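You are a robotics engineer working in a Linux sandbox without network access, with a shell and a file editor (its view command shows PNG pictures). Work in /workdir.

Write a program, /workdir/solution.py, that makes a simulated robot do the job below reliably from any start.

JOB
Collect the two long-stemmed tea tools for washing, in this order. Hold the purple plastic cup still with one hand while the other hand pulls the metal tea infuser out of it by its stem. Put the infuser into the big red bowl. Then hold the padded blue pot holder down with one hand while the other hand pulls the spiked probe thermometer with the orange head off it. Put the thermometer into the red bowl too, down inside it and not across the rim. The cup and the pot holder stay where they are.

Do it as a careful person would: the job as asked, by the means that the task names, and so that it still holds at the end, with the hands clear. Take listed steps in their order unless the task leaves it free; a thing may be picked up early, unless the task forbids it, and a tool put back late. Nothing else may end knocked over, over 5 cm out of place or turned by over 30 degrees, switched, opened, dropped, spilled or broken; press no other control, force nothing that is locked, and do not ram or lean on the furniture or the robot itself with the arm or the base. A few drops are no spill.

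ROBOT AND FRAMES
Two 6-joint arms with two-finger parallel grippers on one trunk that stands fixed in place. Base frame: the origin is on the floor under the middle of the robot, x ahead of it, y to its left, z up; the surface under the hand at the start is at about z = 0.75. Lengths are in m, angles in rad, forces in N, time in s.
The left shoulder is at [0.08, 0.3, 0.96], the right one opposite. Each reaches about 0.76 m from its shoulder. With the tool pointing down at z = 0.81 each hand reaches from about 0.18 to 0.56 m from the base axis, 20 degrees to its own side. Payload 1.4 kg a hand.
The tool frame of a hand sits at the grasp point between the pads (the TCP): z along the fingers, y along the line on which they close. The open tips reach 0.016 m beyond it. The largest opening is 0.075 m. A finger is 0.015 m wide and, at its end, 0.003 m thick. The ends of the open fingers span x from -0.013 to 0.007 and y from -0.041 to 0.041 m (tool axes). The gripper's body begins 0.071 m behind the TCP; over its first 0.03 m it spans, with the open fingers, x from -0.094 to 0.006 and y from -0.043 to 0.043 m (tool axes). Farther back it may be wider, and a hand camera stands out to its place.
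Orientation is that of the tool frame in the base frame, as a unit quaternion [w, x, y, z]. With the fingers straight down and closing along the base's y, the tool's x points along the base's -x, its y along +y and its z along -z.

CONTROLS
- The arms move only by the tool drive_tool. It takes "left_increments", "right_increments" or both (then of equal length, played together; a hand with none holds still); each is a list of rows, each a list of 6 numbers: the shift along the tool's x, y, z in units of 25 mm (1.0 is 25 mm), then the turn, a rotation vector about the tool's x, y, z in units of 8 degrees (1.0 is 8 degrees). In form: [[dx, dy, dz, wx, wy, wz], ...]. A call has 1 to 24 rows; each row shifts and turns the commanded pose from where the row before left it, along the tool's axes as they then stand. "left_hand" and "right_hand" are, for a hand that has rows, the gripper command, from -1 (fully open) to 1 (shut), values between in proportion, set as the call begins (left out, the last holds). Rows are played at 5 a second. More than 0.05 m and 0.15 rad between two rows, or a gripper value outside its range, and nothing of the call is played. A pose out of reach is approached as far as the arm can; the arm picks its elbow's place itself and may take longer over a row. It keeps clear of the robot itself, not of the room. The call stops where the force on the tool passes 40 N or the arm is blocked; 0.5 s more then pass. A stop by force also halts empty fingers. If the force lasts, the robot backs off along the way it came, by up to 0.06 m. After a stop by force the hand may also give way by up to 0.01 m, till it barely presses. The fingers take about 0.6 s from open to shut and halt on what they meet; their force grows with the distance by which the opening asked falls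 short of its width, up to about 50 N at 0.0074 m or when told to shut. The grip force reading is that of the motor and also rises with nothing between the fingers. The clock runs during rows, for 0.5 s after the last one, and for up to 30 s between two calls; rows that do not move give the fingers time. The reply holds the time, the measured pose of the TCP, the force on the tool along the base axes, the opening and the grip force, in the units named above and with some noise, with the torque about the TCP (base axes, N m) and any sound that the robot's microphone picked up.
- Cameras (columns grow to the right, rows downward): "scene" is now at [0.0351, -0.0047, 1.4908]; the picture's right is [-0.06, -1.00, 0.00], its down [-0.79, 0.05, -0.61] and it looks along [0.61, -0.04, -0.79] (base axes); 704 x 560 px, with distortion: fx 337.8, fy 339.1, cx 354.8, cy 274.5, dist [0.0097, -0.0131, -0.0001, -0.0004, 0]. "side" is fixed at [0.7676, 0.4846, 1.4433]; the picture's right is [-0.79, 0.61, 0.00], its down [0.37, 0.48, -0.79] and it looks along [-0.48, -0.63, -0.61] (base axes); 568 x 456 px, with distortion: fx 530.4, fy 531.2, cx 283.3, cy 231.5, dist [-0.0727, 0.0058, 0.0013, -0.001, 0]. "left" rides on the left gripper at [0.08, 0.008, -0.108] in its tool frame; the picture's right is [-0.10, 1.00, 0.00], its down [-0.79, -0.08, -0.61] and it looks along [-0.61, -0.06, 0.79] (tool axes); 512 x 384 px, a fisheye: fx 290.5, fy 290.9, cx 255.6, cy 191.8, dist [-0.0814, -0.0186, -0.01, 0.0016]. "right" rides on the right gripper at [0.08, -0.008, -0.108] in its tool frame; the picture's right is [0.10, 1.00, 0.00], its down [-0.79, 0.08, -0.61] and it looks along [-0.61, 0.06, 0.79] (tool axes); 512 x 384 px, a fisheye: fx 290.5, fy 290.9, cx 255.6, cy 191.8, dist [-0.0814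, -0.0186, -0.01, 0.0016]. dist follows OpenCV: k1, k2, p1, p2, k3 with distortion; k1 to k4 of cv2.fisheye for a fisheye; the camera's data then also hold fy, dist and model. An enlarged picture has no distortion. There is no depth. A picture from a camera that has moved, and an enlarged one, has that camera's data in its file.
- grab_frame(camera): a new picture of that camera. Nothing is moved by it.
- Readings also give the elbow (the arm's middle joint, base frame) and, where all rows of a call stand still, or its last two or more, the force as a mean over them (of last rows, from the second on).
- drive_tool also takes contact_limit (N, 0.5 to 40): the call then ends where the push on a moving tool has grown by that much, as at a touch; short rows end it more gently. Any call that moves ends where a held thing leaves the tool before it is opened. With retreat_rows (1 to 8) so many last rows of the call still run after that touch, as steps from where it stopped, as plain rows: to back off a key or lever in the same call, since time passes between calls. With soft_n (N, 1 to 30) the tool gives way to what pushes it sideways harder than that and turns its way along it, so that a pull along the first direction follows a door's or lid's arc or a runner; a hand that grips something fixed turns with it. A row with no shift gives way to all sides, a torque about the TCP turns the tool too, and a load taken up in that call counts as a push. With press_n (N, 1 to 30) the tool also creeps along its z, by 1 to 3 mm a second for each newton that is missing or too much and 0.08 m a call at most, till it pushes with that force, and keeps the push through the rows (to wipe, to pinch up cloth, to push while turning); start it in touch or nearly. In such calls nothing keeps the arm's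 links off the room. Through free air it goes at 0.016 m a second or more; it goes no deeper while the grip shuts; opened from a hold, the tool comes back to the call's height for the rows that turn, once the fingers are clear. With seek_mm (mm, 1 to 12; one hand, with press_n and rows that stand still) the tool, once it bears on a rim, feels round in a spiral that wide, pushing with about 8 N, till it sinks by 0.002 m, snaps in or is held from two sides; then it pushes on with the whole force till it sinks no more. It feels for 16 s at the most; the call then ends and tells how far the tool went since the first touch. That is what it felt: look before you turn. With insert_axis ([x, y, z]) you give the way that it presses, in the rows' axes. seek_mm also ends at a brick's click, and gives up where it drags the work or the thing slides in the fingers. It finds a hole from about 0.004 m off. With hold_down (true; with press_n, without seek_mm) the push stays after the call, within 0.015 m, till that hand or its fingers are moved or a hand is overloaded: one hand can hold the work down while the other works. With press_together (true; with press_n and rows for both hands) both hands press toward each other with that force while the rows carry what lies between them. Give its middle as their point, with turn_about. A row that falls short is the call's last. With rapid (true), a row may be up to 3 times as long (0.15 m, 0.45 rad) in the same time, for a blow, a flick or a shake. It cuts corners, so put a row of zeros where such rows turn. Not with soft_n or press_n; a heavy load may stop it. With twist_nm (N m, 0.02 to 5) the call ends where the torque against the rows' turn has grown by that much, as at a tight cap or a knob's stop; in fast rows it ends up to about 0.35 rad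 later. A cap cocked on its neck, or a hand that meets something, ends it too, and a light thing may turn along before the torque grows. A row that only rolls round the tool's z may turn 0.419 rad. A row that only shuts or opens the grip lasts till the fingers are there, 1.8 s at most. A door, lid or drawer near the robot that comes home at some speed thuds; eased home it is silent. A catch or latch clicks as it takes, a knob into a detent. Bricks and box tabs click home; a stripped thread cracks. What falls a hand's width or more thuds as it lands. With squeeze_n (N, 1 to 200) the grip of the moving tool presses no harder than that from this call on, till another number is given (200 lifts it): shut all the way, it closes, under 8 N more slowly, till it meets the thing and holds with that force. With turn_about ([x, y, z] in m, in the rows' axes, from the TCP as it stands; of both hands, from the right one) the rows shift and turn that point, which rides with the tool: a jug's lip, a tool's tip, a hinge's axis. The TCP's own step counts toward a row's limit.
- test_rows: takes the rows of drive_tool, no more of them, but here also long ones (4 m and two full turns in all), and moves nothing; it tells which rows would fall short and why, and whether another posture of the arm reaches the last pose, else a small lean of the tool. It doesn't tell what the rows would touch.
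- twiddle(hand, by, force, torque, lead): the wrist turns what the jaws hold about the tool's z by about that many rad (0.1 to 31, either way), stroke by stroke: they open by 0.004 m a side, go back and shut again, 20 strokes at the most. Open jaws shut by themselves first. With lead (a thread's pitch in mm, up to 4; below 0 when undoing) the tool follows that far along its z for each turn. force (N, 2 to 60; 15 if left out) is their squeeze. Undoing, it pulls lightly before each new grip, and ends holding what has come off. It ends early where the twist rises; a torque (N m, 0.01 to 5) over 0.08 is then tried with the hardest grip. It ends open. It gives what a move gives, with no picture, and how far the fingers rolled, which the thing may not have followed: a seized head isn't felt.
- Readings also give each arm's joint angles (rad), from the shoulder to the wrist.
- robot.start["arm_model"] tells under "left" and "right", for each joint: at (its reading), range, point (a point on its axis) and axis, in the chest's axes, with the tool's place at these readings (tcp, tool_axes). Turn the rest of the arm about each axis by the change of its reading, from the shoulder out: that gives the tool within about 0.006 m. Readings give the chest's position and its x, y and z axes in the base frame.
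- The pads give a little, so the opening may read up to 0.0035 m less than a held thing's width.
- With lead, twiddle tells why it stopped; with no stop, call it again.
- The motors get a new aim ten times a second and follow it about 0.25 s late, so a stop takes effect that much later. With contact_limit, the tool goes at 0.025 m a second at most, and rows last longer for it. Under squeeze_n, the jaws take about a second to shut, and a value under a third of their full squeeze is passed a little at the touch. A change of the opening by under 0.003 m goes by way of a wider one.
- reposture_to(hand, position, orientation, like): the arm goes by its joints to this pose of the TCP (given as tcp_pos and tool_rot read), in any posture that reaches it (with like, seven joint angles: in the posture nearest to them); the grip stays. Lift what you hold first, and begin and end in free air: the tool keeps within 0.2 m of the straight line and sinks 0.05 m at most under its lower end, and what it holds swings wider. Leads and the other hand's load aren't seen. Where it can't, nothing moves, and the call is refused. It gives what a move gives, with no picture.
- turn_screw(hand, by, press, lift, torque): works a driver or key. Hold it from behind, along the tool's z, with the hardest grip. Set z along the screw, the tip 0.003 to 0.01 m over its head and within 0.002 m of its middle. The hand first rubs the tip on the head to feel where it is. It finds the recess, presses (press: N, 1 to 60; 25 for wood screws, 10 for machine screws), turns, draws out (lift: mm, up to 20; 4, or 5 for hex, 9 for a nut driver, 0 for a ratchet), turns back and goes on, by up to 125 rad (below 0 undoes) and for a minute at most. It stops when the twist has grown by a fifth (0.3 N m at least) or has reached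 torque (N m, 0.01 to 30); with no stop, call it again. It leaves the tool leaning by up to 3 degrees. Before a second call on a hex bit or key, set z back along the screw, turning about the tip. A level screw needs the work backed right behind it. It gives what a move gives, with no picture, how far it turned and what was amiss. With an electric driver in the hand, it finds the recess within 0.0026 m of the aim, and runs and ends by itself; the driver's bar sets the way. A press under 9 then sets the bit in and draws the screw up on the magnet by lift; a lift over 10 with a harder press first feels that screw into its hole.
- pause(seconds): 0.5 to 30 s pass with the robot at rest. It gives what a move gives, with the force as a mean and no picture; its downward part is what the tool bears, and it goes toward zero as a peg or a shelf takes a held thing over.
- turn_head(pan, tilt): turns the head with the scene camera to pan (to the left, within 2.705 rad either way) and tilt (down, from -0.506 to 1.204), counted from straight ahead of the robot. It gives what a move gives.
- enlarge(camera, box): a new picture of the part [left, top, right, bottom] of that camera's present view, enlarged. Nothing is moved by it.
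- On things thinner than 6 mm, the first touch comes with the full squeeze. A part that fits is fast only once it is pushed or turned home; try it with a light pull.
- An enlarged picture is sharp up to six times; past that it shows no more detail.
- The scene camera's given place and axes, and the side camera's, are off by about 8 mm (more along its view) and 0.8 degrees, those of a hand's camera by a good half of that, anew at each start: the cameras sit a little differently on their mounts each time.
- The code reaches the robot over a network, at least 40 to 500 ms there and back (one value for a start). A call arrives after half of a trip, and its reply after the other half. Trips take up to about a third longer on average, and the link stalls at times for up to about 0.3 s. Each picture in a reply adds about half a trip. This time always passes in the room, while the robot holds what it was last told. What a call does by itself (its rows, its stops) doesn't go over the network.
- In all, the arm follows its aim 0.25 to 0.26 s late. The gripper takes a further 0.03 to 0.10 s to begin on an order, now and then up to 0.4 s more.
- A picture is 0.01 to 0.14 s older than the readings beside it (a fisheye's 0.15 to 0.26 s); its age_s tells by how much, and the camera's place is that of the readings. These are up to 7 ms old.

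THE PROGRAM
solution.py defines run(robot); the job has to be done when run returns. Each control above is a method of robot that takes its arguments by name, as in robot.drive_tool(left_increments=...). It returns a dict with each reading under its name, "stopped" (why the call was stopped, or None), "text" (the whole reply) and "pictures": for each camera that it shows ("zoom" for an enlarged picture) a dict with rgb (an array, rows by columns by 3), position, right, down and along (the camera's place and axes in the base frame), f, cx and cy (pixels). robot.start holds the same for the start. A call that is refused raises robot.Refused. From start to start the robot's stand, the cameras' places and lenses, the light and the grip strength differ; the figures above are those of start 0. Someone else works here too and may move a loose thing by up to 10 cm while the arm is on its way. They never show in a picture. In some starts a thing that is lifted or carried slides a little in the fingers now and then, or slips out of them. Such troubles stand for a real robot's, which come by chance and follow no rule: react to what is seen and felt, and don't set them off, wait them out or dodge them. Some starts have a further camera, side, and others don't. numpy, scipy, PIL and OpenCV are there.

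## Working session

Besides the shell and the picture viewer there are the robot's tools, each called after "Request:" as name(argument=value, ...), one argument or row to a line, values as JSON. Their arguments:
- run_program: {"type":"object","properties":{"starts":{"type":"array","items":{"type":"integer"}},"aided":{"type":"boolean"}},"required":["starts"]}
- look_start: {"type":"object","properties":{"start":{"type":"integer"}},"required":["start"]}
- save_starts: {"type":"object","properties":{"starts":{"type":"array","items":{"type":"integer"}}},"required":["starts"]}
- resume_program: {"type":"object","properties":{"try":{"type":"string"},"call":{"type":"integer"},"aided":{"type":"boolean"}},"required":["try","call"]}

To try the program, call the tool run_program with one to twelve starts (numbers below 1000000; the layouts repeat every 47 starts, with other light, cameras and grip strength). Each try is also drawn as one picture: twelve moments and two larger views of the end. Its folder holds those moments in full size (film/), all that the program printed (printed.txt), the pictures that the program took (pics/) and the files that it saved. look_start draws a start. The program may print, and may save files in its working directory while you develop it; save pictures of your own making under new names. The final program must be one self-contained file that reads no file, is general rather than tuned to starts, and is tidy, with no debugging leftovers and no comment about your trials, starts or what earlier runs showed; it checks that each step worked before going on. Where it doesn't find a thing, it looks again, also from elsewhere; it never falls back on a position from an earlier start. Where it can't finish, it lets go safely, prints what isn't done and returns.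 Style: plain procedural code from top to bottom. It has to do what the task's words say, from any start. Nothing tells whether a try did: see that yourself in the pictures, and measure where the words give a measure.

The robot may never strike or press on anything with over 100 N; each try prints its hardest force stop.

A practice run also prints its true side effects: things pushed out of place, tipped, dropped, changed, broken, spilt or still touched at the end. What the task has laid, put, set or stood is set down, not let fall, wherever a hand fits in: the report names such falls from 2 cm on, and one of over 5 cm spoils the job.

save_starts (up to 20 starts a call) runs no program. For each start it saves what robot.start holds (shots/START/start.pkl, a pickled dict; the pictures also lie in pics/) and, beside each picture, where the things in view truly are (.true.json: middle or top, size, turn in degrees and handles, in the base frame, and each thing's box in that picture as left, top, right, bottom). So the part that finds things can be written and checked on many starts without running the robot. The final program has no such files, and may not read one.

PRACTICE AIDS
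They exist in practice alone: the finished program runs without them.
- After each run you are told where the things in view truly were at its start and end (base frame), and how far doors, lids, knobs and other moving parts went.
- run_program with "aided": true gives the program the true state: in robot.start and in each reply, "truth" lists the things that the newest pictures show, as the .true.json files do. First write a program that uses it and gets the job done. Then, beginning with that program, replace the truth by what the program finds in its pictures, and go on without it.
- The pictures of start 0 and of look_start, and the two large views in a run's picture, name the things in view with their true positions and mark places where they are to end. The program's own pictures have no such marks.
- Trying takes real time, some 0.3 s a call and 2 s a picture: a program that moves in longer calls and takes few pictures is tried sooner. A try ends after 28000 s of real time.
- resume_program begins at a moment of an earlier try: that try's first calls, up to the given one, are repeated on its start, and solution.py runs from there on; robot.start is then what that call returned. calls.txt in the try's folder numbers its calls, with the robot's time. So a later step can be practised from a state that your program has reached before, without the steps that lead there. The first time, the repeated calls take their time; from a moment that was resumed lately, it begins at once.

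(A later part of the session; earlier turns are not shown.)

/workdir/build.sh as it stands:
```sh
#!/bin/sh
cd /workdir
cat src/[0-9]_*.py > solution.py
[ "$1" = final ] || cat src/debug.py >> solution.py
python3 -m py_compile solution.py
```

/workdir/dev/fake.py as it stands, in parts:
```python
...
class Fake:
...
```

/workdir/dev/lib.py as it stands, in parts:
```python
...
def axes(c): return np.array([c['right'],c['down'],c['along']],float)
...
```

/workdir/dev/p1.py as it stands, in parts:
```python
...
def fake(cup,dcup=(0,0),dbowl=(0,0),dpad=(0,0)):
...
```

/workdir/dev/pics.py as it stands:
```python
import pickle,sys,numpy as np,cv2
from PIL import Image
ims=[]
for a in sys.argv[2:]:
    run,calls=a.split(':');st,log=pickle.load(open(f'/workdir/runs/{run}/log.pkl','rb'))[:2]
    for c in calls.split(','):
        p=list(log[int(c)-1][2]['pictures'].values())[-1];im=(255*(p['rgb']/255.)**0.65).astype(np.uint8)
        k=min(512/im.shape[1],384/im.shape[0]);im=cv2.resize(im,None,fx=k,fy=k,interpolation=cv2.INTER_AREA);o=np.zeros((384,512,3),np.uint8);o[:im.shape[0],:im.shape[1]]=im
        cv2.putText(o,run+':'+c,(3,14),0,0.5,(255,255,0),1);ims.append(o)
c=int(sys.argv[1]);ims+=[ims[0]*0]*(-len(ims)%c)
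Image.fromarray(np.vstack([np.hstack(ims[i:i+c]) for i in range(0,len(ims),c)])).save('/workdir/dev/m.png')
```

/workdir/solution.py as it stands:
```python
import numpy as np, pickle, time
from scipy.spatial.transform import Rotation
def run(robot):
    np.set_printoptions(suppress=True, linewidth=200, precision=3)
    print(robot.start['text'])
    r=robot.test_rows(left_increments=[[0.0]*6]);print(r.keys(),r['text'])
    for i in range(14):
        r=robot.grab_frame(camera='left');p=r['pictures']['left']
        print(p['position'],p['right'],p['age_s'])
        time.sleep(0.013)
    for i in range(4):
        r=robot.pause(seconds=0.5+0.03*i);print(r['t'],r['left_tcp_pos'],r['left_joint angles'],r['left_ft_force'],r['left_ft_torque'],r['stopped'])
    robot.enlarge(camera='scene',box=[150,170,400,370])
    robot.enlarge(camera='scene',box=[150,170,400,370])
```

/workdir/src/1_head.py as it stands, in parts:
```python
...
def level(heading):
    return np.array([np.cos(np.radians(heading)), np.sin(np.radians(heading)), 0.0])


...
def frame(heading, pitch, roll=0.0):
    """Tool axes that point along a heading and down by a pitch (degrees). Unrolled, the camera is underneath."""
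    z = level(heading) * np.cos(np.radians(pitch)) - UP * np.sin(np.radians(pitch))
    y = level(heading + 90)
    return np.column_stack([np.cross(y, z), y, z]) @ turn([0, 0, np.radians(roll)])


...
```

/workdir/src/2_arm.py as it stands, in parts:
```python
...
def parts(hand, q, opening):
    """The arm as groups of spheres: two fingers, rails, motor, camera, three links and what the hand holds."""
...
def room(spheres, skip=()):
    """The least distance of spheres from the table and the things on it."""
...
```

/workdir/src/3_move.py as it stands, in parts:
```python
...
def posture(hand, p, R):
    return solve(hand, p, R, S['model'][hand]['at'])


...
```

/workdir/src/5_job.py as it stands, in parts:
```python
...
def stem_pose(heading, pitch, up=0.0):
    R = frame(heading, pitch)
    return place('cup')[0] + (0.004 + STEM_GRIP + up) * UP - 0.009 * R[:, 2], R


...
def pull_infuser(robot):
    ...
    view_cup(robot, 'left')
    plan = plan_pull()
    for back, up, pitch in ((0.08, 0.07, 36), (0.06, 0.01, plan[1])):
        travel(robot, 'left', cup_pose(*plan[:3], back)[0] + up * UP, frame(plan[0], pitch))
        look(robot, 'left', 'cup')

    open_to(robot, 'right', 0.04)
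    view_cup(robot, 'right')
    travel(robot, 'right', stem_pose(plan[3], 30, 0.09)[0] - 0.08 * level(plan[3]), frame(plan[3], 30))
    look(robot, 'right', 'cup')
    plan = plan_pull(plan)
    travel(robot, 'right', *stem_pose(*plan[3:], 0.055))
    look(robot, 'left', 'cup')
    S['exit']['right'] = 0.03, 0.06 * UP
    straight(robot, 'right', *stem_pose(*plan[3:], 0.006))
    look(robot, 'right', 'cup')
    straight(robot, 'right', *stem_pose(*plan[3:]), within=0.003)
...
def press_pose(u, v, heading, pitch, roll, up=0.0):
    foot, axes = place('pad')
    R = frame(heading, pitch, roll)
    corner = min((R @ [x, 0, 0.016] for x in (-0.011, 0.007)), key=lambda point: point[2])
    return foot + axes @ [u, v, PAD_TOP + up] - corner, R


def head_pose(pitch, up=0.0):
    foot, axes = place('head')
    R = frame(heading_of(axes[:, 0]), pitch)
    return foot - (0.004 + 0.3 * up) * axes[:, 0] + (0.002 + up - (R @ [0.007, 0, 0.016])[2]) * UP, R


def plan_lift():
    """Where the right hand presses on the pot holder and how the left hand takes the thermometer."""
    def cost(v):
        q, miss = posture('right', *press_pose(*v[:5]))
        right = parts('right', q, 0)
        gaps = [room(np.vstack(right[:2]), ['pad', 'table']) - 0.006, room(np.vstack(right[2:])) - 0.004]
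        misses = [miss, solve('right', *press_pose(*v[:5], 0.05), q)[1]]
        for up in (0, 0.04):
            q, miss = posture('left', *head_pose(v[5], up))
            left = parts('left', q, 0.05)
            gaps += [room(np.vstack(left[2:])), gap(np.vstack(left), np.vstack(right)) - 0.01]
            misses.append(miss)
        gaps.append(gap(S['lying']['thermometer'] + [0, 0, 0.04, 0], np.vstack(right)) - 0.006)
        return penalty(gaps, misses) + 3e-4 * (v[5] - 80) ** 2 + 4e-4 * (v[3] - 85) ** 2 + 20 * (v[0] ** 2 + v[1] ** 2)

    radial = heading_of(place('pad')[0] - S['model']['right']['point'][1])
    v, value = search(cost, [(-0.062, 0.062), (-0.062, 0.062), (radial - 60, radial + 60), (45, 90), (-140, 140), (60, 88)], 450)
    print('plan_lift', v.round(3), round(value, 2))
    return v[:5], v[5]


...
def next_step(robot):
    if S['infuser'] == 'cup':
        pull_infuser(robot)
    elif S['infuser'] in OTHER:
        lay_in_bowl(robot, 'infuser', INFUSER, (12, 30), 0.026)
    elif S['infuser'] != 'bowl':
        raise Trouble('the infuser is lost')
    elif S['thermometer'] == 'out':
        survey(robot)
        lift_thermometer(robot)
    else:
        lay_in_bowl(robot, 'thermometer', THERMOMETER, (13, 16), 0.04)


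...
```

View /workdir/dev/m.png

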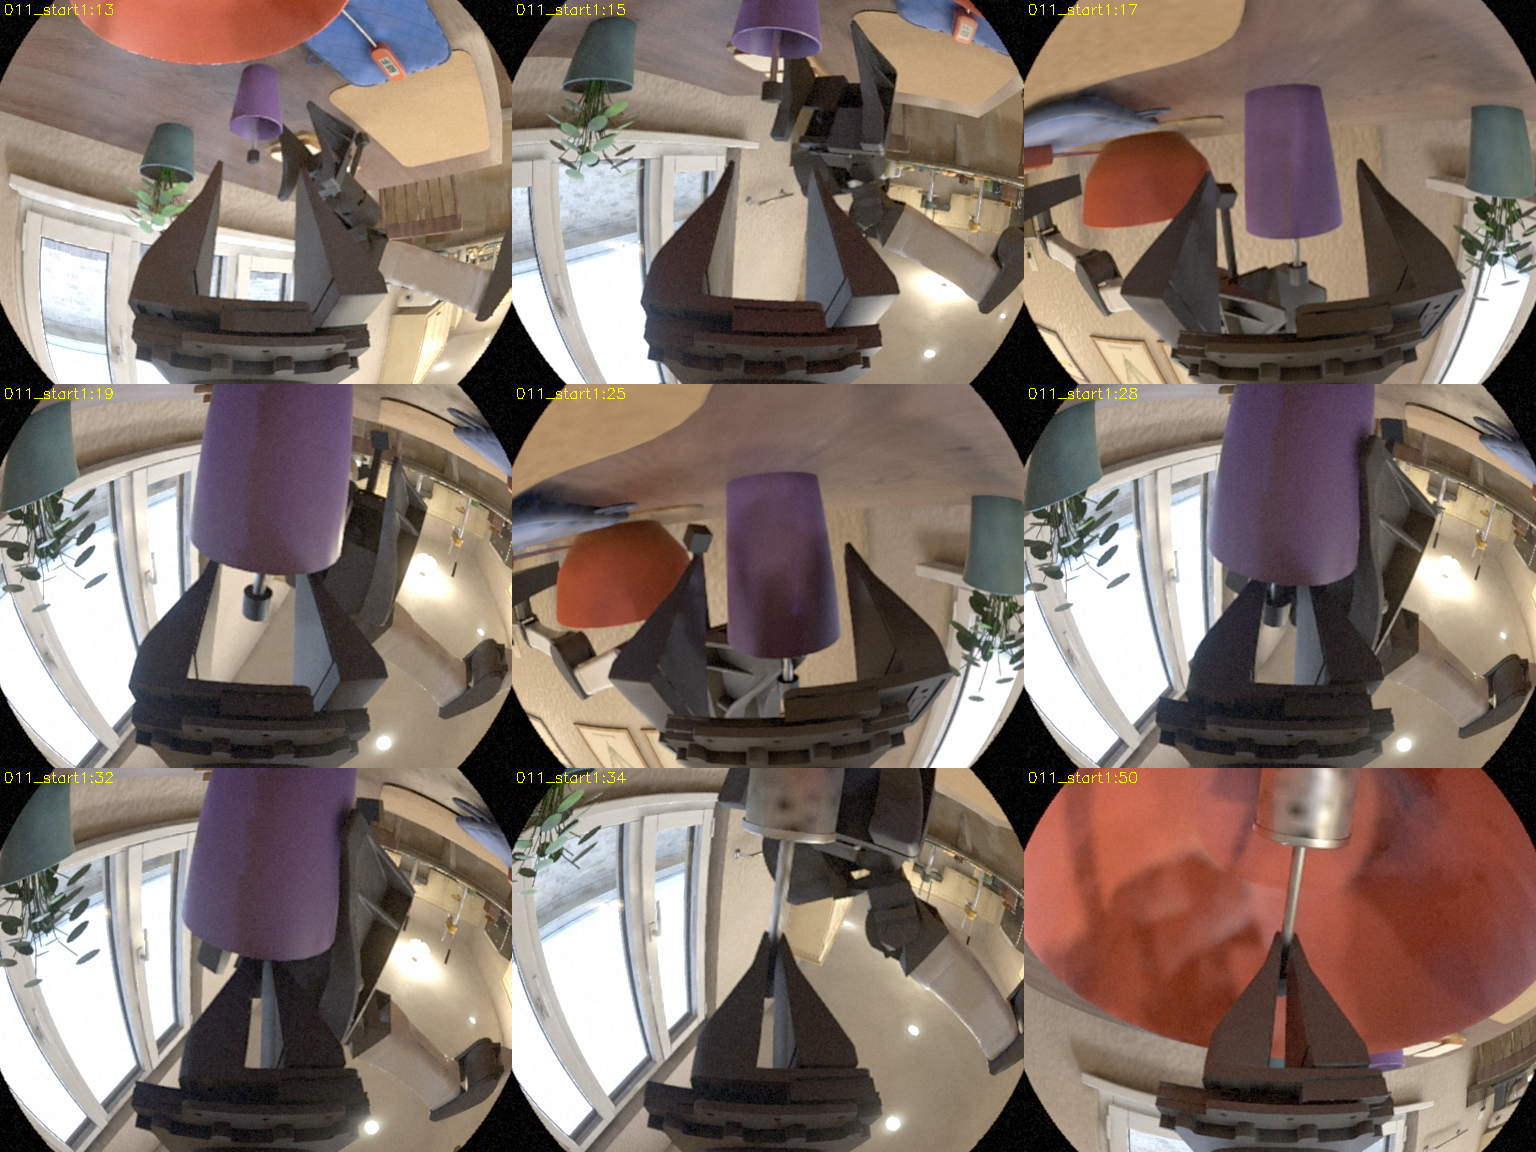

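```bash
cd /workdir && python3 - <<'EOF'
def sub(f,a,b):
    s=open(f).read(); assert s.count(a)==1,(f,a,s.count(a)); open(f,'w').write(s.replace(a,b))
sub('src/5_job.py',"stem_pose(plan[3], 30, 0.09)[0] - 0.08 * level(plan[3]), frame(plan[3], 30))","stem_pose(plan[3], 42, 0.06)[0] - 0.09 * level(plan[3]), frame(plan[3], 42))")
sub('src/5_job.py',"return foot - (0.004 + 0.3 * up) * axes[:, 0]","return foot + (0.008 - 0.3 * up) * axes[:, 0]")
sub('src/5_job.py',"4e-4 * (v[3] - 85) ** 2","2e-4 * (v[3] - 85) ** 2")
sub('src/5_job.py',"(-140, 140), (60, 88)]","(-140, 140), (72, 88)]")
EOF
cat > dev/p4.py <<'EOF'
import sys;sys.argv=sys.argv[:1]
sys.path.insert(0,'/workdir/dev')
import fake,numpy as np
np.set_printoptions(suppress=True,linewidth=200,precision=3)
for n in range(5):
    f=fake.Fake(n,0);T=f.T;S=f.S;globals().update({k:v for k,v in T.items() if not k.startswith('__')})
    S['x'][:30]=0;del S['lying']['infuser'];S['infuser']='bowl'
    v,pitch=plan_lift()
    q,miss=posture('right',*press_pose(*v));right=parts('right',q,0)
    ql,m2=posture('left',*head_pose(pitch));left=parts('left',ql,0.05)
    print('   ',q,ql,'fingers %.3f body %.3f hands %.3f therm %.3f left room %.3f'%(room(np.vstack(right[:2]),['pad','table']),room(np.vstack(right[2:])),gap(np.vstack(left),np.vstack(right)),gap(S['lying']['thermometer']+[0,0,0.04,0],np.vstack(right)),room(np.vstack(left[2:]))))
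EOF
python3 dev/p4.py
```

```text
plan_lift [  -0.062   -0.036   26.873   63.964 -140.      77.464] 0.26
    [ 1.     0.611  0.     2.073  0.059  1.795 -1.958] [ 0.498  0.733  0.     1.617  0.685  1.379 -1.063] fingers 0.040 body 0.030 hands 0.031 therm 0.063 left room 0.030
plan_lift [  -0.062   -0.037   27.434   63.337 -137.255   78.672] 0.28
    [ 1.026  0.927  0.     1.456  0.354  1.807 -1.897] [ 0.244  0.787  0.     1.518  0.788  1.379 -1.322] fingers 0.040 body 0.030 hands 0.031 therm 0.063 left room 0.030
plan_lift [  -0.062   -0.043   26.677   64.375 -140.      78.652] 0.28
    [ 1.114  0.842  0.     1.612  0.323  1.835 -1.845] [ 0.275  0.629  0.     1.803  0.655  1.38  -1.291] fingers 0.040 body 0.030 hands 0.031 therm 0.063 left room 0.030
plan_lift [ -0.062   0.004   6.739  57.211 -89.253  80.713] 0.31
    [ 1.086  1.141  0.     1.014  0.637  2.033 -0.673] [ 0.365  0.847  0.     1.411  0.826  1.42  -1.202] fingers 0.040 body 0.030 hands 0.031 therm 0.068 left room 0.030
plan_lift [  -0.062   -0.039   29.812   63.188 -137.906   77.41 ] 0.27
    [ 1.057  0.707  0.     1.894  0.131  1.804 -1.918] [ 0.387  0.669  0.     1.731  0.657  1.368 -1.175] fingers 0.040 body 0.030 hands 0.032 therm 0.063 left room 0.030
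```

```bash
cd /workdir && sed -i "s/THERMOMETER, (13, 16), 0.04)/THERMOMETER, (11, 14), 0.04)/" src/5_job.py && ./build.sh && D='[5,5,0,5,5,0]' python3 dev/fake.py 1 0 2>&1 | grep -v "dtcp\|straight" | cut -c1-400
```

```text
STEP at call 5 cup out t 0.0
plan_pull [-76.296  26.405   0.063  67.332   3.355] 0.78
plan_pull [-73.195  24.946   0.063  63.257   2.304] 1.11
   FAKE grip cup [-1.3 -0.3 12.2]
cup width 0.063
   FAKE grip infuser [-0.2 -2.   9.6]
stem width 0.004
STEP at call 36 right out t 0.0
lay [86.327 22.426 -0.001 -2.035] 0.15
   lower 0.004 [-0.0001 -0.0011  0.0031] [-1.1, -1.0, -0.5]
   lower -0.002 [-0.0002 -0.0029  0.0091] [-1.1, -1.0, -0.5]
   FAKE release infuser gap to bowl -0.0002
STEP at call 52 bowl out t 0.0
plan_lift [ -0.062  -0.003  23.206  57.137 -89.273  79.993] 0.31
press [-0.0003 -0.0003  0.0024] [-0.002  0.054  0.     0.028  0.034 -0.045  0.015] [-1.1, -1.0, -0.5]
   FAKE grip thermometer [ 8.6 -0.   1.6]
head width 0.026
press after [-0.00025645 -0.00030625  0.00242234] [-1.1, -1.0, -0.5]
STEP at call 73 bowl left t 0.0
lay [-11.817  11.369  -0.01   -3.281] 0.42
   lower 0.004 [-0.0036  0.0007  0.0164] [-0.4, 0.8, -0.4]
   FAKE release thermometer gap to bowl -0.0016
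cpu 35.570109689 est {'cup': [0.6549, 0.1504, 0.7508, 0.17], 'bowl': [0.4994, -0.049, 0.7539, 0.6649], 'pad': [0.4661, 0.1683, 0.7498, 0.0055], 'head': [0.4773, 0.2131, 0.7617, 4.7225]}
{('left', 'body'): (0.0142, 15), ('left', 'fingers'): (0.0165, 56), ('left', 'hands'): (0.0035, 16), ('left', 'reach'): (0.0057, 6), ('right', 'body'): (0.0077, 19), ('right', 'fingers'): (0.0317, 31), ('right', 'hands'): (0.0034, 17), ('right', 'reach'): (0.0059, 10)}
```

Request:
run_program(
  starts=[2,3,4],
  aided=true,
)

```text
start 2: the program ran to its end; ended at 193 s after 91 calls; force stops 0; side effects: none; picture: runs/013_start2/film.png
truly, at the start (base frame, m): purple plastic cup middle [0.61, 0.15, 0.798], turned -90.0 degrees; tea infuser middle [0.61, 0.15, 0.824], turned -90.0 degrees; popcorn bowl top [0.45, -0.05, 0.76], turned -90.0 degrees; pot holder middle [0.43, 0.169, 0.758], turned -90.0 degrees; probe thermometer middle [0.43, 0.156, 0.77], turned -90.0 degrees; popcorn bowl middle [0.45, -0.05, 0.805], turned -90.0 degrees; cork placemat middle [0.43, 0.45, 0.752], turned -90.0 degrees; cork placemat middle [0.43, -0.15, 0.752], turned -90.0 degrees; slice of bread middle [0.729, 0.386, 0.771]; bread board middle [0.73, 0.445, 0.757], turned -90.0 degrees; slice of bread middle [0.729, 0.504, 0.771]
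truly, at the end (base frame, m): purple plastic cup middle [0.609, 0.15, 0.798], turned -90.0 degrees; tea infuser middle [0.459, -0.037, 0.789], turned -11.0 degrees; popcorn bowl top [0.449, -0.05, 0.76], turned -89.0 degrees; pot holder middle [0.43, 0.169, 0.757], turned -90.0 degrees; probe thermometer middle [0.473, -0.05, 0.814], turned -1.0 degrees; popcorn bowl middle [0.449, -0.05, 0.805], turned -89.0 degrees; cork placemat middle [0.43, 0.45, 0.752], turned -90.0 degrees; cork placemat middle [0.43, -0.15, 0.752], turned -90.0 degrees
0 gap 0.291
   lower 0.004 [ 0.0007  0.0012 -0.0069] [2.9, 1.3, 0.5]
   lower -0.002 [ 0.002   0.0006 -0.0006] [2.3, 1.4, -1.1]
   lower -0.008 [ 0.0021 -0.0001  0.0018] [-0.4, -0.2, 4.0]
   lower -0.014 [0.0021 0.0003 0.0048] [-0.8, -0.3, 4.0]
STEP at call 54 bowl out t 107.3
   [55] scene dtcp  {'cup': [0, 0, 0], 'bowl': [1, 1, 0], 'pad': [0, 0, 0], 'head': [0, 0, 0]} [(22, {'cup': 0.5, 'bowl': 0.8, 'pad': 0.2, 'head': 0.2})] 1 
plan_lift [  -0.062   -0.027   24.477   62.312 -134.999   74.672] 0.28
   [59] right dtcp [1.0, -5.0, -6.0] {'bowl': [0, 0, 0], 'pad': [0, -1, 0], 'head': [0, 0, 0]} [(11, {'bowl': 0.3, 'pad': 0.2, 'head': 0.3})] 1 
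   [60] scene dtcp  {'cup': [0, 0, 0], 'bowl': [0, 1, 0], 'pad': [0, 1, 0]} [(48, {'cup': 0.3, 'bowl': 0.6, 'pad': 0.2})] 4 [(47, {'cup': 0.3, 'bowl': 0.6, 'pad': 0.1})]
   [61-61] straight right [0.361 0.135 0.788] err [-1.3 -1.6 -1.7] [-0.6  0.2  0.2] room 0.030 gap 0.149
press [-0.0013 -0.0024 -0.0031] [-0.003  0.042  0.     0.022  0.042 -0.043  0.01 ] [-0.9, -3.0, 6.4]
   [65] left dtcp [-2.0, 4.0, -1.0] {'cup': [-1, 0, 0], 'bowl': [0, 0, 0], 'head': [0, -1, 0]} [(13, {'cup': 0.5, 'bowl': 0.3, 'head': 0.3})] 1 
   [67] left dtcp [-0.0, 1.0, -1.0] {'cup': [-1, 0, 0], 'bowl': [0, 0, 0], 'head': [0, 0, 0]} [(8, {'cup': 0.4, 'bowl': 0.3, 'head': 0.3})] 1 
   [68-68] straight left [0.432 0.207 0.781] err [ 1.7 -0.1  1. ] [-0.1 -0.2 -0.3] room 0.030 gap 0.033
head width 0.0273
   [70] left dtcp [0.0, -0.0, 1.0] {'head': [0, 0, 0]} [(1, {'head': 0.2})] 1 
   [71-71] straight left [0.432 0.222 0.831] err [-0.7  0.5  0.5] [ 0.1  0.4 -0.3] room 0.030 gap 0.042
press after [-0.00087432 -0.0029498  -0.00379945] [-1.6, -2.7, 6.7]
STEP at call 75 bowl left t 163.3
lay [ 5.904 11.538 -0.002 -1.408] 0.27
   [78] left dtcp [4.0, 11.0, -5.0] {'cup': [-1, 0, 0], 'bowl': [-1, -1, 0]} [(23, {'cup': 0.7, 'bowl': 0.5})] 1 
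   [79-79] straight left [ 0.397 -0.058  0.862] err [ 2.2 -5.2  4.7] [-0.5 -0.6 -0.3] room 0.030 gap 0.195
   [80] left dtcp [1.0, 1.0, 0.0] {'cup': [0, 0, 0], 'bowl': [0, 0, 0]} [(24, {'cup': 0.4, 'bowl': 1.2})] 1 
   [81-81] straight left [ 0.399 -0.058  0.836] err [ 2.1 -1.4  1.2] [-0.7 -0.6  0.3] room 0.030 gap 0.205
   lower 0.004 [ 0.0021 -0.0004  0.0008] [-1.3, 4.2, 1.4]
   lower -0.002 [ 0.0008 -0.0003  0.0056] [-0.4, 0.1, 3.6]
cpu 32.010986475 est {'cup': [0.6099, 0.1521, 0.75, 0.3351], 'bowl': [0.4511, -0.0514, 0.7541, 0.9754], 'pad': [0.4183, 0.1703, 0.7499, 0.0074], 'head': [0.431, 0.2163, 0.7617, 4.719]}

start 3: the program ran to its end; ended at 136 s after 59 calls; force stops 0; side effects: popcorn bowl was pushed out of place; picture: runs/013_start3/film.png
truly, at the start (base frame, m): purple plastic cup middle [0.66, 0.1, 0.798], turned -90.0 degrees; tea infuser middle [0.66, 0.1, 0.824], turned -90.0 degrees; popcorn bowl top [0.5, -0.1, 0.76], turned -90.0 degrees; pot holder middle [0.48, 0.119, 0.758], turned -90.0 degrees; probe thermometer middle [0.48, 0.106, 0.77], turned -90.0 degrees; popcorn bowl middle [0.5, -0.1, 0.805], turned -90.0 degrees; cork placemat middle [0.48, -0.2, 0.752], turned -90.0 degrees; cork placemat middle [0.48, 0.4, 0.752], turned -90.0 degrees; slice of bread middle [0.779, 0.336, 0.771]; bread board middle [0.78, 0.395, 0.757], turned -90.0 degrees; slice of bread middle [0.779, 0.454, 0.771]
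truly, at the end (base frame, m): purple plastic cup middle [0.669, 0.106, 0.798], turned -89.0 degrees; tea infuser middle [0.669, 0.106, 0.824], turned -89.0 degrees; popcorn bowl top [0.476, -0.133, 0.76], turned -137.0 degrees; pot holder middle [0.48, 0.119, 0.758], turned -90.0 degrees; probe thermometer middle [0.48, 0.106, 0.77], turned -90.0 degrees; popcorn bowl middle [0.476, -0.133, 0.805], turned -137.0 degrees; cork placemat middle [0.48, 0.4, 0.752], turned -90.0 degrees; cork placemat middle [0.48, -0.2, 0.752], turned -90.0 degrees
': 0.6})] 1 
   [17] right dtcp [27.0, 6.0, 65.0] {'cup': [0, 0, 0]} [(151, {'cup': 18.0})] 5 [(32, {'cup': 0.5})]
plan_pull [-74.252  26.805   0.064  74.782   5.611] 0.5
   [18] TRUTH MOVED popcorn bowl [0.5, -0.1, 0.805] [0.516, -0.096, 0.807]
   [19] left dtcp [-0.0, 0.0, 0.0] {'cup': [0, 0, 0], 'bowl': [15, -2, 0]} [(48, {'cup': 0.4, 'bowl': 0.9})] 4 [(14, {'cup': 0.5, 'bowl': 0.7})]
   [20] TRUTH MOVED purple plastic cup [0.66, 0.1, 0.798] [0.666, 0.105, 0.798]
   [20] TRUTH MOVED popcorn bowl [0.516, -0.096, 0.807] [0.549, -0.087, 0.82]
TROUBLE the right hand did not get where it was sent
   [22] TRUTH MOVED popcorn bowl [0.551, -0.085, 0.82] [0.532, -0.086, 0.805]
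   [24] TRUTH MOVED popcorn bowl [0.532, -0.086, 0.805] [0.476, -0.133, 0.805]
   [28] scene dtcp  {'cup': [3, 3, 1], 'bowl': [-27, 6, -1], 'pad': [-1, 0, 0], 'head': [-1, -1, 0]} [(42, {'cup': 0.9, 'bowl': 0.7, 'pad': 0.3, 'head': 0.5})] 1 
STEP at call 28 cup out t 62.8
   [31] left dtcp [-0.0, -8.0, -2.0] {'cup': [1, 0, 0], 'bowl': [-1, 0, 0]} [(16, {'cup': 0.3, 'bowl': 0.5})] 1 
plan_pull [-72.57   26.004   0.064  72.433   8.243] 0.44
   [33] left dtcp [-3.0, 1.0, 2.0] {'cup': [2, 1, -1], 'bowl': [0, 1, 0], 'head': [-1, 0, 1]} [(25, {'cup': 0.6, 'bowl': 0.4, 'head': 0.6})] 1 
   [35] left dtcp [-2.0, 2.0, -1.0] {'cup': [1, 0, 0], 'bowl': [0, -1, 0]} [(16, {'cup': 0.7, 'bowl': 0.5})] 1 
   [38] right dtcp [-0.0, -0.0, -0.0] {} [] 0 
TROUBLE the cup is not where it was
   [43] scene dtcp  {'cup': [1, 1, 0], 'bowl': [2, 0, 0], 'pad': [0, 0, 0], 'head': [0, -1, 0]} [(25, {'cup': 0.4, 'bowl': 0.8, 'pad': 0.2, 'head': 0.2})] 1 
STEP at call 43 cup out t 97.8
   [46] left dtcp [4.0, -3.0, -0.0] {'cup': [-1, 0, 0], 'bowl': [0, 0, 0]} [(11, {'cup': 0.4, 'bowl': 0.3})] 1 
plan_pull [-71.839  26.059   0.063  73.572   5.479] 0.52
   [48] left dtcp [-1.0, -1.0, 1.0] {'cup': [0, 0, 0], 'bowl': [0, 0, 0], 'head': [0, 0, 0]} [(16, {'cup': 0.5, 'bowl': 0.5, 'head': 0.4})] 1 
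   [50] left dtcp [-2.0, 3.0, -1.0] {'cup': [0, 0, 0], 'bowl': [0, 0, 0]} [(15, {'cup': 0.8, 'bowl': 0.3})] 1 
   [53] right dtcp [0.0, 0.0, 0.0] {} [] 0 
TROUBLE the cup is not where it was
   [58] scene dtcp  {'cup': [1, 1, 0], 'bowl': [1, 0, 0], 'pad': [0, 0, 0], 'head': [0, 0, 0]} [(24, {'cup': 0.4, 'bowl': 0.9, 'pad': 0.2, 'head': 0.2})] 1 
cpu 34.414307196 est {'cup': [0.6753, 0.1025, 0.7497, 0.1944], 'bowl': [0.479, -0.1361, 0.7541, 0.4859], 'pad': [0.4747, 0.1182, 0.7496, -0.0146], 'head': [0.4858, 0.1637, 0.7615, 4.6975]}

start 4: the program ran to its end; ended at 275 s after 125 calls; force stops 0; side effects: thermometer is still touched; picture: runs/013_start4/film.png
truly, at the start (base frame, m): purple plastic cup middle [0.61, 0.1, 0.798], turned -90.0 degrees; tea infuser middle [0.61, 0.1, 0.824], turned -90.0 degrees; popcorn bowl top [0.45, -0.1, 0.76], turned -90.0 degrees; pot holder middle [0.43, 0.119, 0.758], turned -90.0 degrees; probe thermometer middle [0.43, 0.106, 0.77], turned -90.0 degrees; popcorn bowl middle [0.45, -0.1, 0.805], turned -90.0 degrees; cork placemat middle [0.43, -0.2, 0.752], turned -90.0 degrees; cork placemat middle [0.43, 0.4, 0.752], turned -90.0 degrees; slice of bread middle [0.729, 0.336, 0.771]; bread board middle [0.73, 0.395, 0.757], turned -90.0 degrees; slice of bread middle [0.729, 0.454, 0.771]
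truly, at the end (base frame, m): purple plastic cup middle [0.607, 0.105, 0.798], turned -89.0 degrees; tea infuser middle [0.468, -0.1, 0.792], turned -142.0 degrees; popcorn bowl top [0.45, -0.1, 0.76], turned -90.0 degrees; pot holder middle [0.43, 0.118, 0.757], turned -90.0 degrees; probe thermometer middle [0.445, -0.098, 0.858], turned -96.0 degrees; popcorn bowl middle [0.45, -0.1, 0.805], turned -90.0 degrees; cork placemat middle [0.43, -0.2, 0.752], turned -90.0 degrees
l 87 bowl out t 190.9
   [88] scene dtcp  {'cup': [-7, -2, 3], 'bowl': [0, 0, 0], 'pad': [0, -1, 0], 'head': [1, 0, -1]} [(52, {'cup': 1.0, 'bowl': 1.2, 'pad': 0.3, 'head': 0.7})] 5 [(52, {'cup': 1.0, 'bowl': 1.2, 'pad': 0.2, 'head': 0.6})]
plan_lift [ -0.062   0.008   3.146  58.602 -89.264  80.26 ] 0.3
   [92] right dtcp [-4.0, 1.0, -5.0] {'cup': [1, 0, -1], 'pad': [-1, 0, 1], 'head': [1, 0, 0]} [(24, {'cup': 0.7, 'pad': 0.2, 'head': 0.5})] 1 
   [93] scene dtcp  {'cup': [0, 0, 1], 'bowl': [-1, 0, 0], 'pad': [0, 0, 0]} [(23, {'cup': 0.6, 'bowl': 0.8, 'pad': 0.2})] 1 
   [94-94] straight right [0.348 0.137 0.785] err [ 3.  -1.3 -1.7] [-0.2 -0.2  0.1] room 0.030 gap 0.102
press [ 0.0004 -0.0017 -0.0006] [ 0.004  0.044  0.     0.02   0.013 -0.058  0.012] [-0.2, -1.7, 7.0]
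   [98] left dtcp [2.0, -1.0, 0.0] {'cup': [1, 1, -2], 'bowl': [0, 0, 0], 'head': [0, -1, 1]} [(51, {'cup': 0.4, 'bowl': 0.7, 'head': 0.3})] 5 [(46, {'cup': 0.4, 'bowl': 0.5, 'head': 0.3})]
   [100] left dtcp [-0.0, 1.0, 0.0] {'cup': [-1, 0, 0], 'bowl': [0, 0, 0], 'head': [0, 0, 0]} [(57, {'cup': 0.5, 'bowl': 1.0, 'head': 0.3})] 5 [(57, {'cup': 0.4, 'bowl': 1.0, 'head': 0.3})]
   [101-101] straight left [0.433 0.159 0.781] err [ 0.3 -0.5 -0.2] [-0.  -0.1 -0.3] room 0.030 gap 0.029
head width 0.0273
   [103] left dtcp [0.0, -0.0, -1.0] {'head': [-1, -1, 0]} [(2, {'head': 0.3})] 1 
   [104-104] straight left [0.432 0.173 0.831] err [-1.1  1.4 -2.4] [ 0.2  0.3 -0.1] room 0.030 gap 0.047
press after [ 0.00122346 -0.00308626 -0.00080739] [-0.2, -2.3, 6.3]
STEP at call 108 bowl left t 250.3
lay [-96.15   11.603  -0.005   1.475] 0.29
   [110] left dtcp [1.0, -2.0, -3.0] {'bowl': [0, 0, 0]} [(15, {'bowl': 0.8})] 1 
   [111-111] straight left [ 0.453 -0.044  0.86 ] err [ 1.3  0.3 -2.3] [-0.  -0.1  0.1] room 0.030 gap 0.225
   [112] left dtcp [-0.0, 0.0, 0.0] {} [(38, {'bowl': 2.8})] 3 [(37, {'bowl': 3.3})]
TROUBLE the bowl is not where it was
   [115] scene dtcp  {'bowl': [0, 1, 0], 'pad': [0, 0, 0]} [(9, {'bowl': 0.6, 'pad': 0.1})] 1 
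   [118] scene dtcp  {'bowl': [0, 1, 0], 'pad': [0, 0, 0]} [(8, {'bowl': 0.5, 'pad': 0.1})] 1 
   [121] scene dtcp  {'bowl': [0, 1, 0], 'pad': [0, 0, 0]} [(9, {'bowl': 0.5, 'pad': 0.1})] 1 
   [124] scene dtcp  {'bowl': [0, 1, 0], 'pad': [0, 0, 0]} [(7, {'bowl': 0.5, 'pad': 0.1})] 1 
cpu 48.197955005 est {'cup': [0.6062, 0.1105, 0.7522, 0.19], 'bowl': [0.4512, -0.0952, 0.7527, 0.9082], 'pad': [0.4177, 0.1224, 0.7513, -0.0011], 'head': [0.4309, 0.1679, 0.7612, 4.704]}
```

```bash
cd /workdir && head -22 runs/013_start3/printed.txt | cut -c1-220; echo; head -62 runs/013_start4/printed.txt | cut -c1-220; python3 dev/pics.py 3 013_start3:15,17,38 013_start4:15,17,110,112,115 013_start2:90
```

```text
   [5] scene dtcp  {'cup': [-3, -4, 0], 'bowl': [-15, 0, 0], 'pad': [41, 1, 0], 'head': [2, 1, 0]} [(23, {'cup': 0.4, 'bowl': 0.9, 'pad': 0.2, 'head': 0.2})] 1 
STEP at call 5 cup out t 7.3
   [8] left dtcp [1.0, 0.0, 3.0] {'cup': [-8, -1, 1], 'bowl': [-5, 0, -1]} [(16, {'cup': 0.4, 'bowl': 0.4})] 1 
plan_pull [-74.868  26.899   0.063  71.495   3.366] 0.65
   [10] left dtcp [0.0, 4.0, 2.0] {'cup': [3, -2, 0], 'bowl': [-1, 0, 0]} [(12, {'cup': 0.4, 'bowl': 0.5})] 1 
   [12] left dtcp [-0.0, 4.0, -2.0] {'cup': [0, -1, 0], 'bowl': [-1, -1, 0]} [(14, {'cup': 0.6, 'bowl': 0.3})] 1 
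   [15] right dtcp [-2.0, 5.0, 17.0] {'cup': [1, -1, 0], 'bowl': [1, -2, 0], 'head': [3, 0, -1]} [(30, {'cup': 0.5, 'bowl': 0.3, 'head': 0.6})] 1 
   [17] right dtcp [27.0, 6.0, 65.0] {'cup': [0, 0, 0]} [(151, {'cup': 18.0})] 5 [(32, {'cup': 0.5})]
plan_pull [-74.252  26.805   0.064  74.782   5.611] 0.5
   [18] TRUTH MOVED popcorn bowl [0.5, -0.1, 0.805] [0.516, -0.096, 0.807]
   [19] left dtcp [-0.0, 0.0, 0.0] {'cup': [0, 0, 0], 'bowl': [15, -2, 0]} [(48, {'cup': 0.4, 'bowl': 0.9})] 4 [(14, {'cup': 0.5, 'bowl': 0.7})]
   [20] TRUTH MOVED purple plastic cup [0.66, 0.1, 0.798] [0.666, 0.105, 0.798]
   [20] TRUTH MOVED popcorn bowl [0.516, -0.096, 0.807] [0.549, -0.087, 0.82]
TROUBLE the right hand did not get where it was sent
   [22] TRUTH MOVED popcorn bowl [0.551, -0.085, 0.82] [0.532, -0.086, 0.805]
   [24] TRUTH MOVED popcorn bowl [0.532, -0.086, 0.805] [0.476, -0.133, 0.805]
   [28] scene dtcp  {'cup': [3, 3, 1], 'bowl': [-27, 6, -1], 'pad': [-1, 0, 0], 'head': [-1, -1, 0]} [(42, {'cup': 0.9, 'bowl': 0.7, 'pad': 0.3, 'head': 0.5})] 1 
STEP at call 28 cup out t 62.8
   [31] left dtcp [-0.0, -8.0, -2.0] {'cup': [1, 0, 0], 'bowl': [-1, 0, 0]} [(16, {'cup': 0.3, 'bowl': 0.5})] 1 
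plan_pull [-72.57   26.004   0.064  72.433   8.243] 0.44
   [33] left dtcp [-3.0, 1.0, 2.0] {'cup': [2, 1, -1], 'bowl': [0, 1, 0], 'head': [-1, 0, 1]} [(25, {'cup': 0.6, 'bowl': 0.4, 'head': 0.6})] 1 
   [35] left dtcp [-2.0, 2.0, -1.0] {'cup': [1, 0, 0], 'bowl': [0, -1, 0]} [(16, {'cup': 0.7, 'bowl': 0.5})] 1 

   [5] scene dtcp  {'cup': [-7, -10, 1], 'bowl': [-16, -3, -1], 'pad': [39, -8, 0], 'head': [0, -8, -1]} [(39, {'cup': 0.6, 'bowl': 0.7, 'pad': 0.2, 'head': 0.5})] 1 
STEP at call 5 cup out t 8.1
   [8] left dtcp [0.0, 2.0, 4.0] {'cup': [-2, -13, 1], 'bowl': [0, -11, -1]} [(14, {'cup': 0.4, 'bowl': 0.5})] 1 
plan_pull [-87.589  26.101   0.065  78.461   9.   ] 0.36
   [10] left dtcp [1.0, -2.0, -1.0] {'cup': [4, 0, -1], 'bowl': [1, -1, 1], 'head': [2, -1, 0]} [(29, {'cup': 0.3, 'bowl': 0.7, 'head': 0.6})] 1 
   [12] left dtcp [0.0, 0.0, -0.0] {'cup': [1, 1, 0], 'bowl': [0, 0, 0]} [(14, {'cup': 0.4, 'bowl': 0.7})] 1 
   [15] right dtcp [-1.0, 2.0, 6.0] {'cup': [1, 0, 0], 'bowl': [1, 0, 0], 'head': [2, 0, 0]} [(38, {'cup': 0.5, 'bowl': 0.3, 'head': 0.9})] 1 
   [17] right dtcp [-3.0, -1.0, -4.0] {'cup': [1, 0, 0], 'bowl': [1, 0, 0]} [(11, {'cup': 0.5, 'bowl': 0.3})] 1 
plan_pull [-86.981  26.095   0.067  82.915   8.881] 0.37
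   [19] left dtcp [0.0, 1.0, -0.0] {'cup': [1, 1, 0], 'bowl': [0, 0, 0]} [(13, {'cup': 0.3, 'bowl': 0.9})] 1 
   [20-20] straight right [0.614 0.095 0.866] err [-1.3  0.1 -5.1] [-0.   0.9  0. ] room 0.024 gap 0.058
   [21] right dtcp [1.0, -5.0, 4.0] {'cup': [0, 0, 0]} [(7, {'cup': 0.4})] 1 
   [22-23] straight right [0.614 0.095 0.86 ] err [ 1.   0.5 -0.6] [ 0.1 -0.6 -0.2] room 0.022 gap 0.057
TROUBLE the left hand cannot reach that far
   [33] scene dtcp  {'cup': [-4, -21, 1], 'bowl': [0, 1, 0], 'pad': [-1, 1, 0], 'head': [4, -19, -1]} [(37, {'cup': 0.6, 'bowl': 0.7, 'pad': 0.3, 'head': 0.4})] 1 
STEP at call 33 cup out t 74.0
   [36] left dtcp [-1.0, -2.0, 2.0] {'cup': [-2, 0, 1], 'bowl': [0, 0, 0]} [(14, {'cup': 0.4, 'bowl': 0.5})] 1 
plan_pull [-87.33   25.904   0.066  83.712   9.   ] 0.36
   [38] left dtcp [1.0, -1.0, -2.0] {'cup': [2, 0, -1], 'bowl': [0, 0, 1], 'head': [1, -1, 0]} [(27, {'cup': 0.4, 'bowl': 0.7, 'head': 0.6})] 1 
   [40] left dtcp [1.0, 1.0, 1.0] {'cup': [0, 0, 0], 'bowl': [0, 0, 0]} [(13, {'cup': 0.3, 'bowl': 0.7})] 1 
   [43] right dtcp [2.0, 3.0, 1.0] {'cup': [0, 0, 0], 'bowl': [0, 0, 0], 'head': [0, 1, 0]} [(22, {'cup': 0.5, 'bowl': 0.4, 'head': 0.7})] 1 
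   [45] right dtcp [3.0, 2.0, 8.0] {'cup': [-1, 0, 0], 'bowl': [0, 0, 0]} [(53, {'cup': 0.5, 'bowl': 0.3, 'head': 2.9})] 6 [(12, {'cup': 0.5, 'bowl': 0.3})]
plan_pull [-85.288  26.083   0.067  83.662   9.   ] 0.38
   [47] left dtcp [-1.0, -0.0, -0.0] {'cup': [0, 1, 0], 'bowl': [-1, 0, 0]} [(14, {'cup': 0.3, 'bowl': 0.8})] 1 
   [48-48] straight right [0.612 0.095 0.866] err [-2.7  2.1 -3.1] [0.4 0.1 0.5] room 0.025 gap 0.054
   [49] right dtcp [-4.0, -9.0, -9.0] {'cup': [0, 0, 0]} [(13, {'cup': 0.3})] 1 
   [50] TRUTH MOVED purple plastic cup [0.61, 0.101, 0.798] [0.614, 0.107, 0.798]
   [50-52] straight right [0.613 0.096 0.86 ] err [-0.8  0.8 -4.2] [-0.5  0.  -0.2] room 0.020 gap 0.054
   [54-54] straight left [0.61  0.144 0.818] err [ 0.7 -2.4  4.5] [-0.6 -0.6 -0.5] room 0.025 gap 0.032
   [55] left dtcp [-3.0, -1.0, 1.0] {'cup': [1, 1, 0], 'bowl': [0, 0, 0]} [(22, {'cup': 0.5, 'bowl': 0.7})] 1 
   [56-57] straight left [0.614 0.117 0.818] err [ 0.9  1.5 -0.6] [-0.1  0.3  0.2] room 0.021 gap 0.019
cup width 0.0666
   [59] right dtcp [-1.0, -2.0, -1.0] {'cup': [4, 5, 0]} [(8, {'cup': 0.2})] 1 
   [60-62] straight right [0.618 0.102 0.86 ] err [-3.5 -0.2 -6.7] [-0.4  0.8 -0.1] room 0.017 gap 0.015
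stem width 0.0046
TROUBLE the right hand cannot reach that far
   [70] scene dtcp  {'cup': [-7, -20, 0], 'bowl': [0, 2, 0], 'pad': [-1, 1, 0], 'head': [3, -17, -1]} [(42, {'cup': 0.5, 'bowl': 1.3, 'pad': 0.3, 'head': 0.6})] 1 
STEP at call 70 right out t 152.6
lay [ 4.098 25.371 -0.     1.169] 0.17
   [71] TRUTH MOVED purple plastic cup [0.614, 0.107, 0.798] [0.607, 0.105, 0.798]
   [73] right dtcp [3.0, 7.0, -3.0] {'cup': [-3, -2, 2], 'bowl': [0, 0, 0]} [(15, {'cup': 0.5, 'bowl': 0.3})] 1 
   [74-74] straight right [ 0.473 -0.095  0.867] err [1.2 0.8 2.1] [ 0.3 -0.8 -0.1] room 0.030 gap 0.365
   [75] right dtcp [-0.0, 0.0, -0.0] {'cup': [0, 0, 0], 'bowl': [0, 0, 0]} [(7, {'cup': 0.5, 'bowl': 0.2})] 1 
   [76-77] straight right [ 0.475 -0.095  0.841] err [-1.8 -0.8 -4.2] [-0.3  0.7  0.1] room 0.030 gap 0.369
   lower 0.004 [0.0023 0.0009 0.0029] [-1.3, 1.3, 1.0]
   lower -0.002 [ 0.0007 -0.0012  0.0035] [-3.4, -1.0, 0.0]
   lower -0.008 [-0.      0.0012  0.0054] [-6.3, -2.2, 2.5]
STEP at call 87 bowl out t 190.9
   [88] scene dtcp  {'cup': [-7, -2, 3], 'bowl': [0, 0, 0], 'pad': [0, -1, 0], 'head': [1, 0, -1]} [(52, {'cup': 1.0, 'bowl': 1.2, 'pad': 0.3, 'head': 0.7})] 5 [(52, {'cup': 1.0, 'bowl': 1.2, 'pad': 0.2, 'head': 0.6})]
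plan_lift [ -0.062   0.008   3.146  58.602 -89.264  80.26 ] 0.3
   [92] right dtcp [-4.0, 1.0, -5.0] {'cup': [1, 0, -1], 'pad': [-1, 0, 1], 'head': [1, 0, 0]} [(24, {'cup': 0.7, 'pad': 0.2, 'head': 0.5})] 1 
   [93] scene dtcp  {'cup': [0, 0, 1], 'bowl': [-1, 0, 0], 'pad': [0, 0, 0]} [(23, {'cup': 0.6, 'bowl': 0.8, 'pad': 0.2})] 1 
   [94-94] straight right [0.348 0.137 0.785] err [ 3.  -1.3 -1.7] [-0.2 -0.2  0.1] room 0.030 gap 0.102
press [ 0.0004 -0.0017 -0.0006] [ 0.004  0.044  0.     0.02   0.013 -0.058  0.012] [-0.2, -1.7, 7.0]
   [98] left dtcp [2.0, -1.0, 0.0] {'cup': [1, 1, -2], 'bowl': [0, 0, 0], 'head': [0, -1, 1]} [(51, {'cup': 0.4, 'bowl': 0.7, 'head': 0.3})] 5 [(46, {'cup': 0.4, 'bowl': 0.5, 'head': 0.3})]
   [100] left dtcp [-0.0, 1.0, 0.0] {'cup': [-1, 0, 0], 'bowl': [0, 0, 0], 'head': [0, 0, 0]} [(57, {'cup': 0.5, 'bowl': 1.0, 'head': 0.3})] 5 [(57, {'cup': 0.4, 'bowl': 1.0, 'head': 0.3})]
   [101-101] straight left [0.433 0.159 0.781] err [ 0.3 -0.5 -0.2] [-0.  -0.1 -0.3] room 0.030 gap 0.029
head width 0.0273
   [103] left dtcp [0.0, -0.0, -1.0] {'head': [-1, -1, 0]} [(2, {'head': 0.3})] 1 
   [104-104] straight left [0.432 0.173 0.831] err [-1.1  1.4 -2.4] [ 0.2  0.3 -0.1] room 0.030 gap 0.047
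press after [ 0.00122346 -0.00308626 -0.00080739] [-0.2, -2.3, 6.3]
STEP at call 108 bowl left t 250.3Traceback (most recent call last):
  File "/workdir/dev/pics.py", line 7, in <module>
    p=list(log[int(c)-1][2]['pictures'].values())[-1];im=(255*(p['rgb']/255.)**0.65).astype(np.uint8)
      ~~~~~~~~~~~~~~~~~~~~~~~~~~~~~~~~~~~~~~~~~~~^^^^
IndexError: list index out of range
```

View /workdir/dev/m.png

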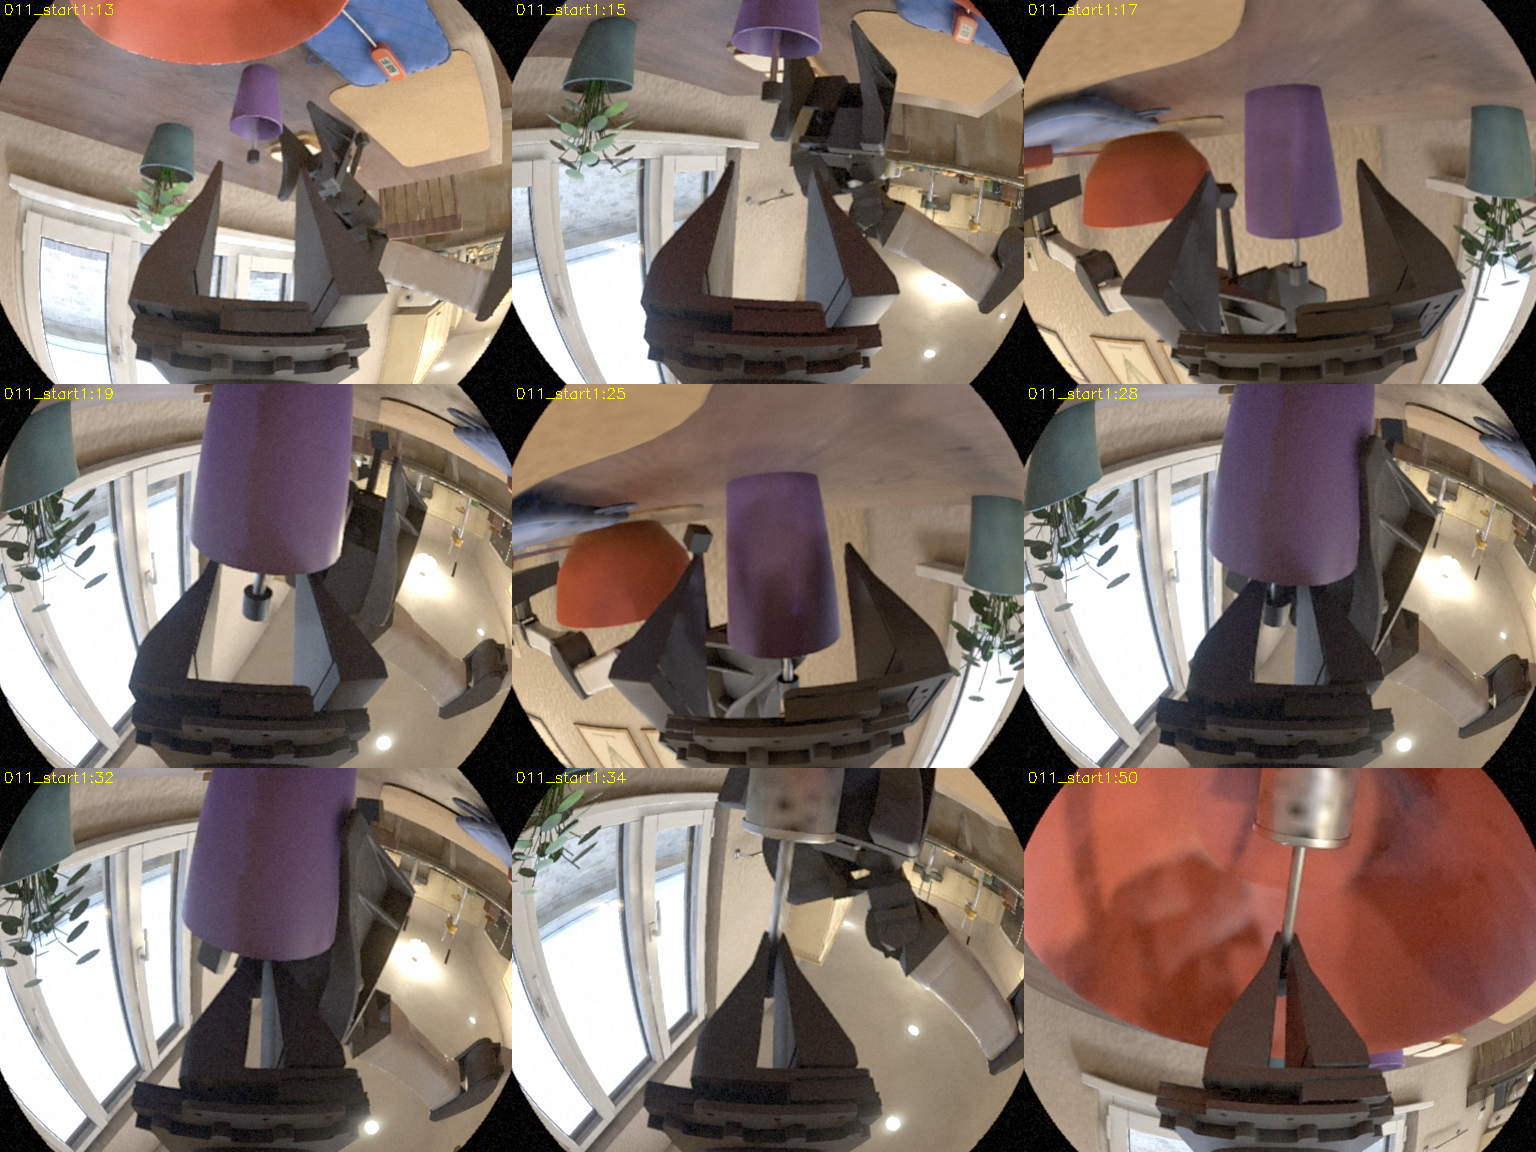

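```bash
cd /workdir && python3 dev/pics.py 3 013_start3:15,17,38 013_start4:45,49,59,110,112,115
```

```text
(no output)
```

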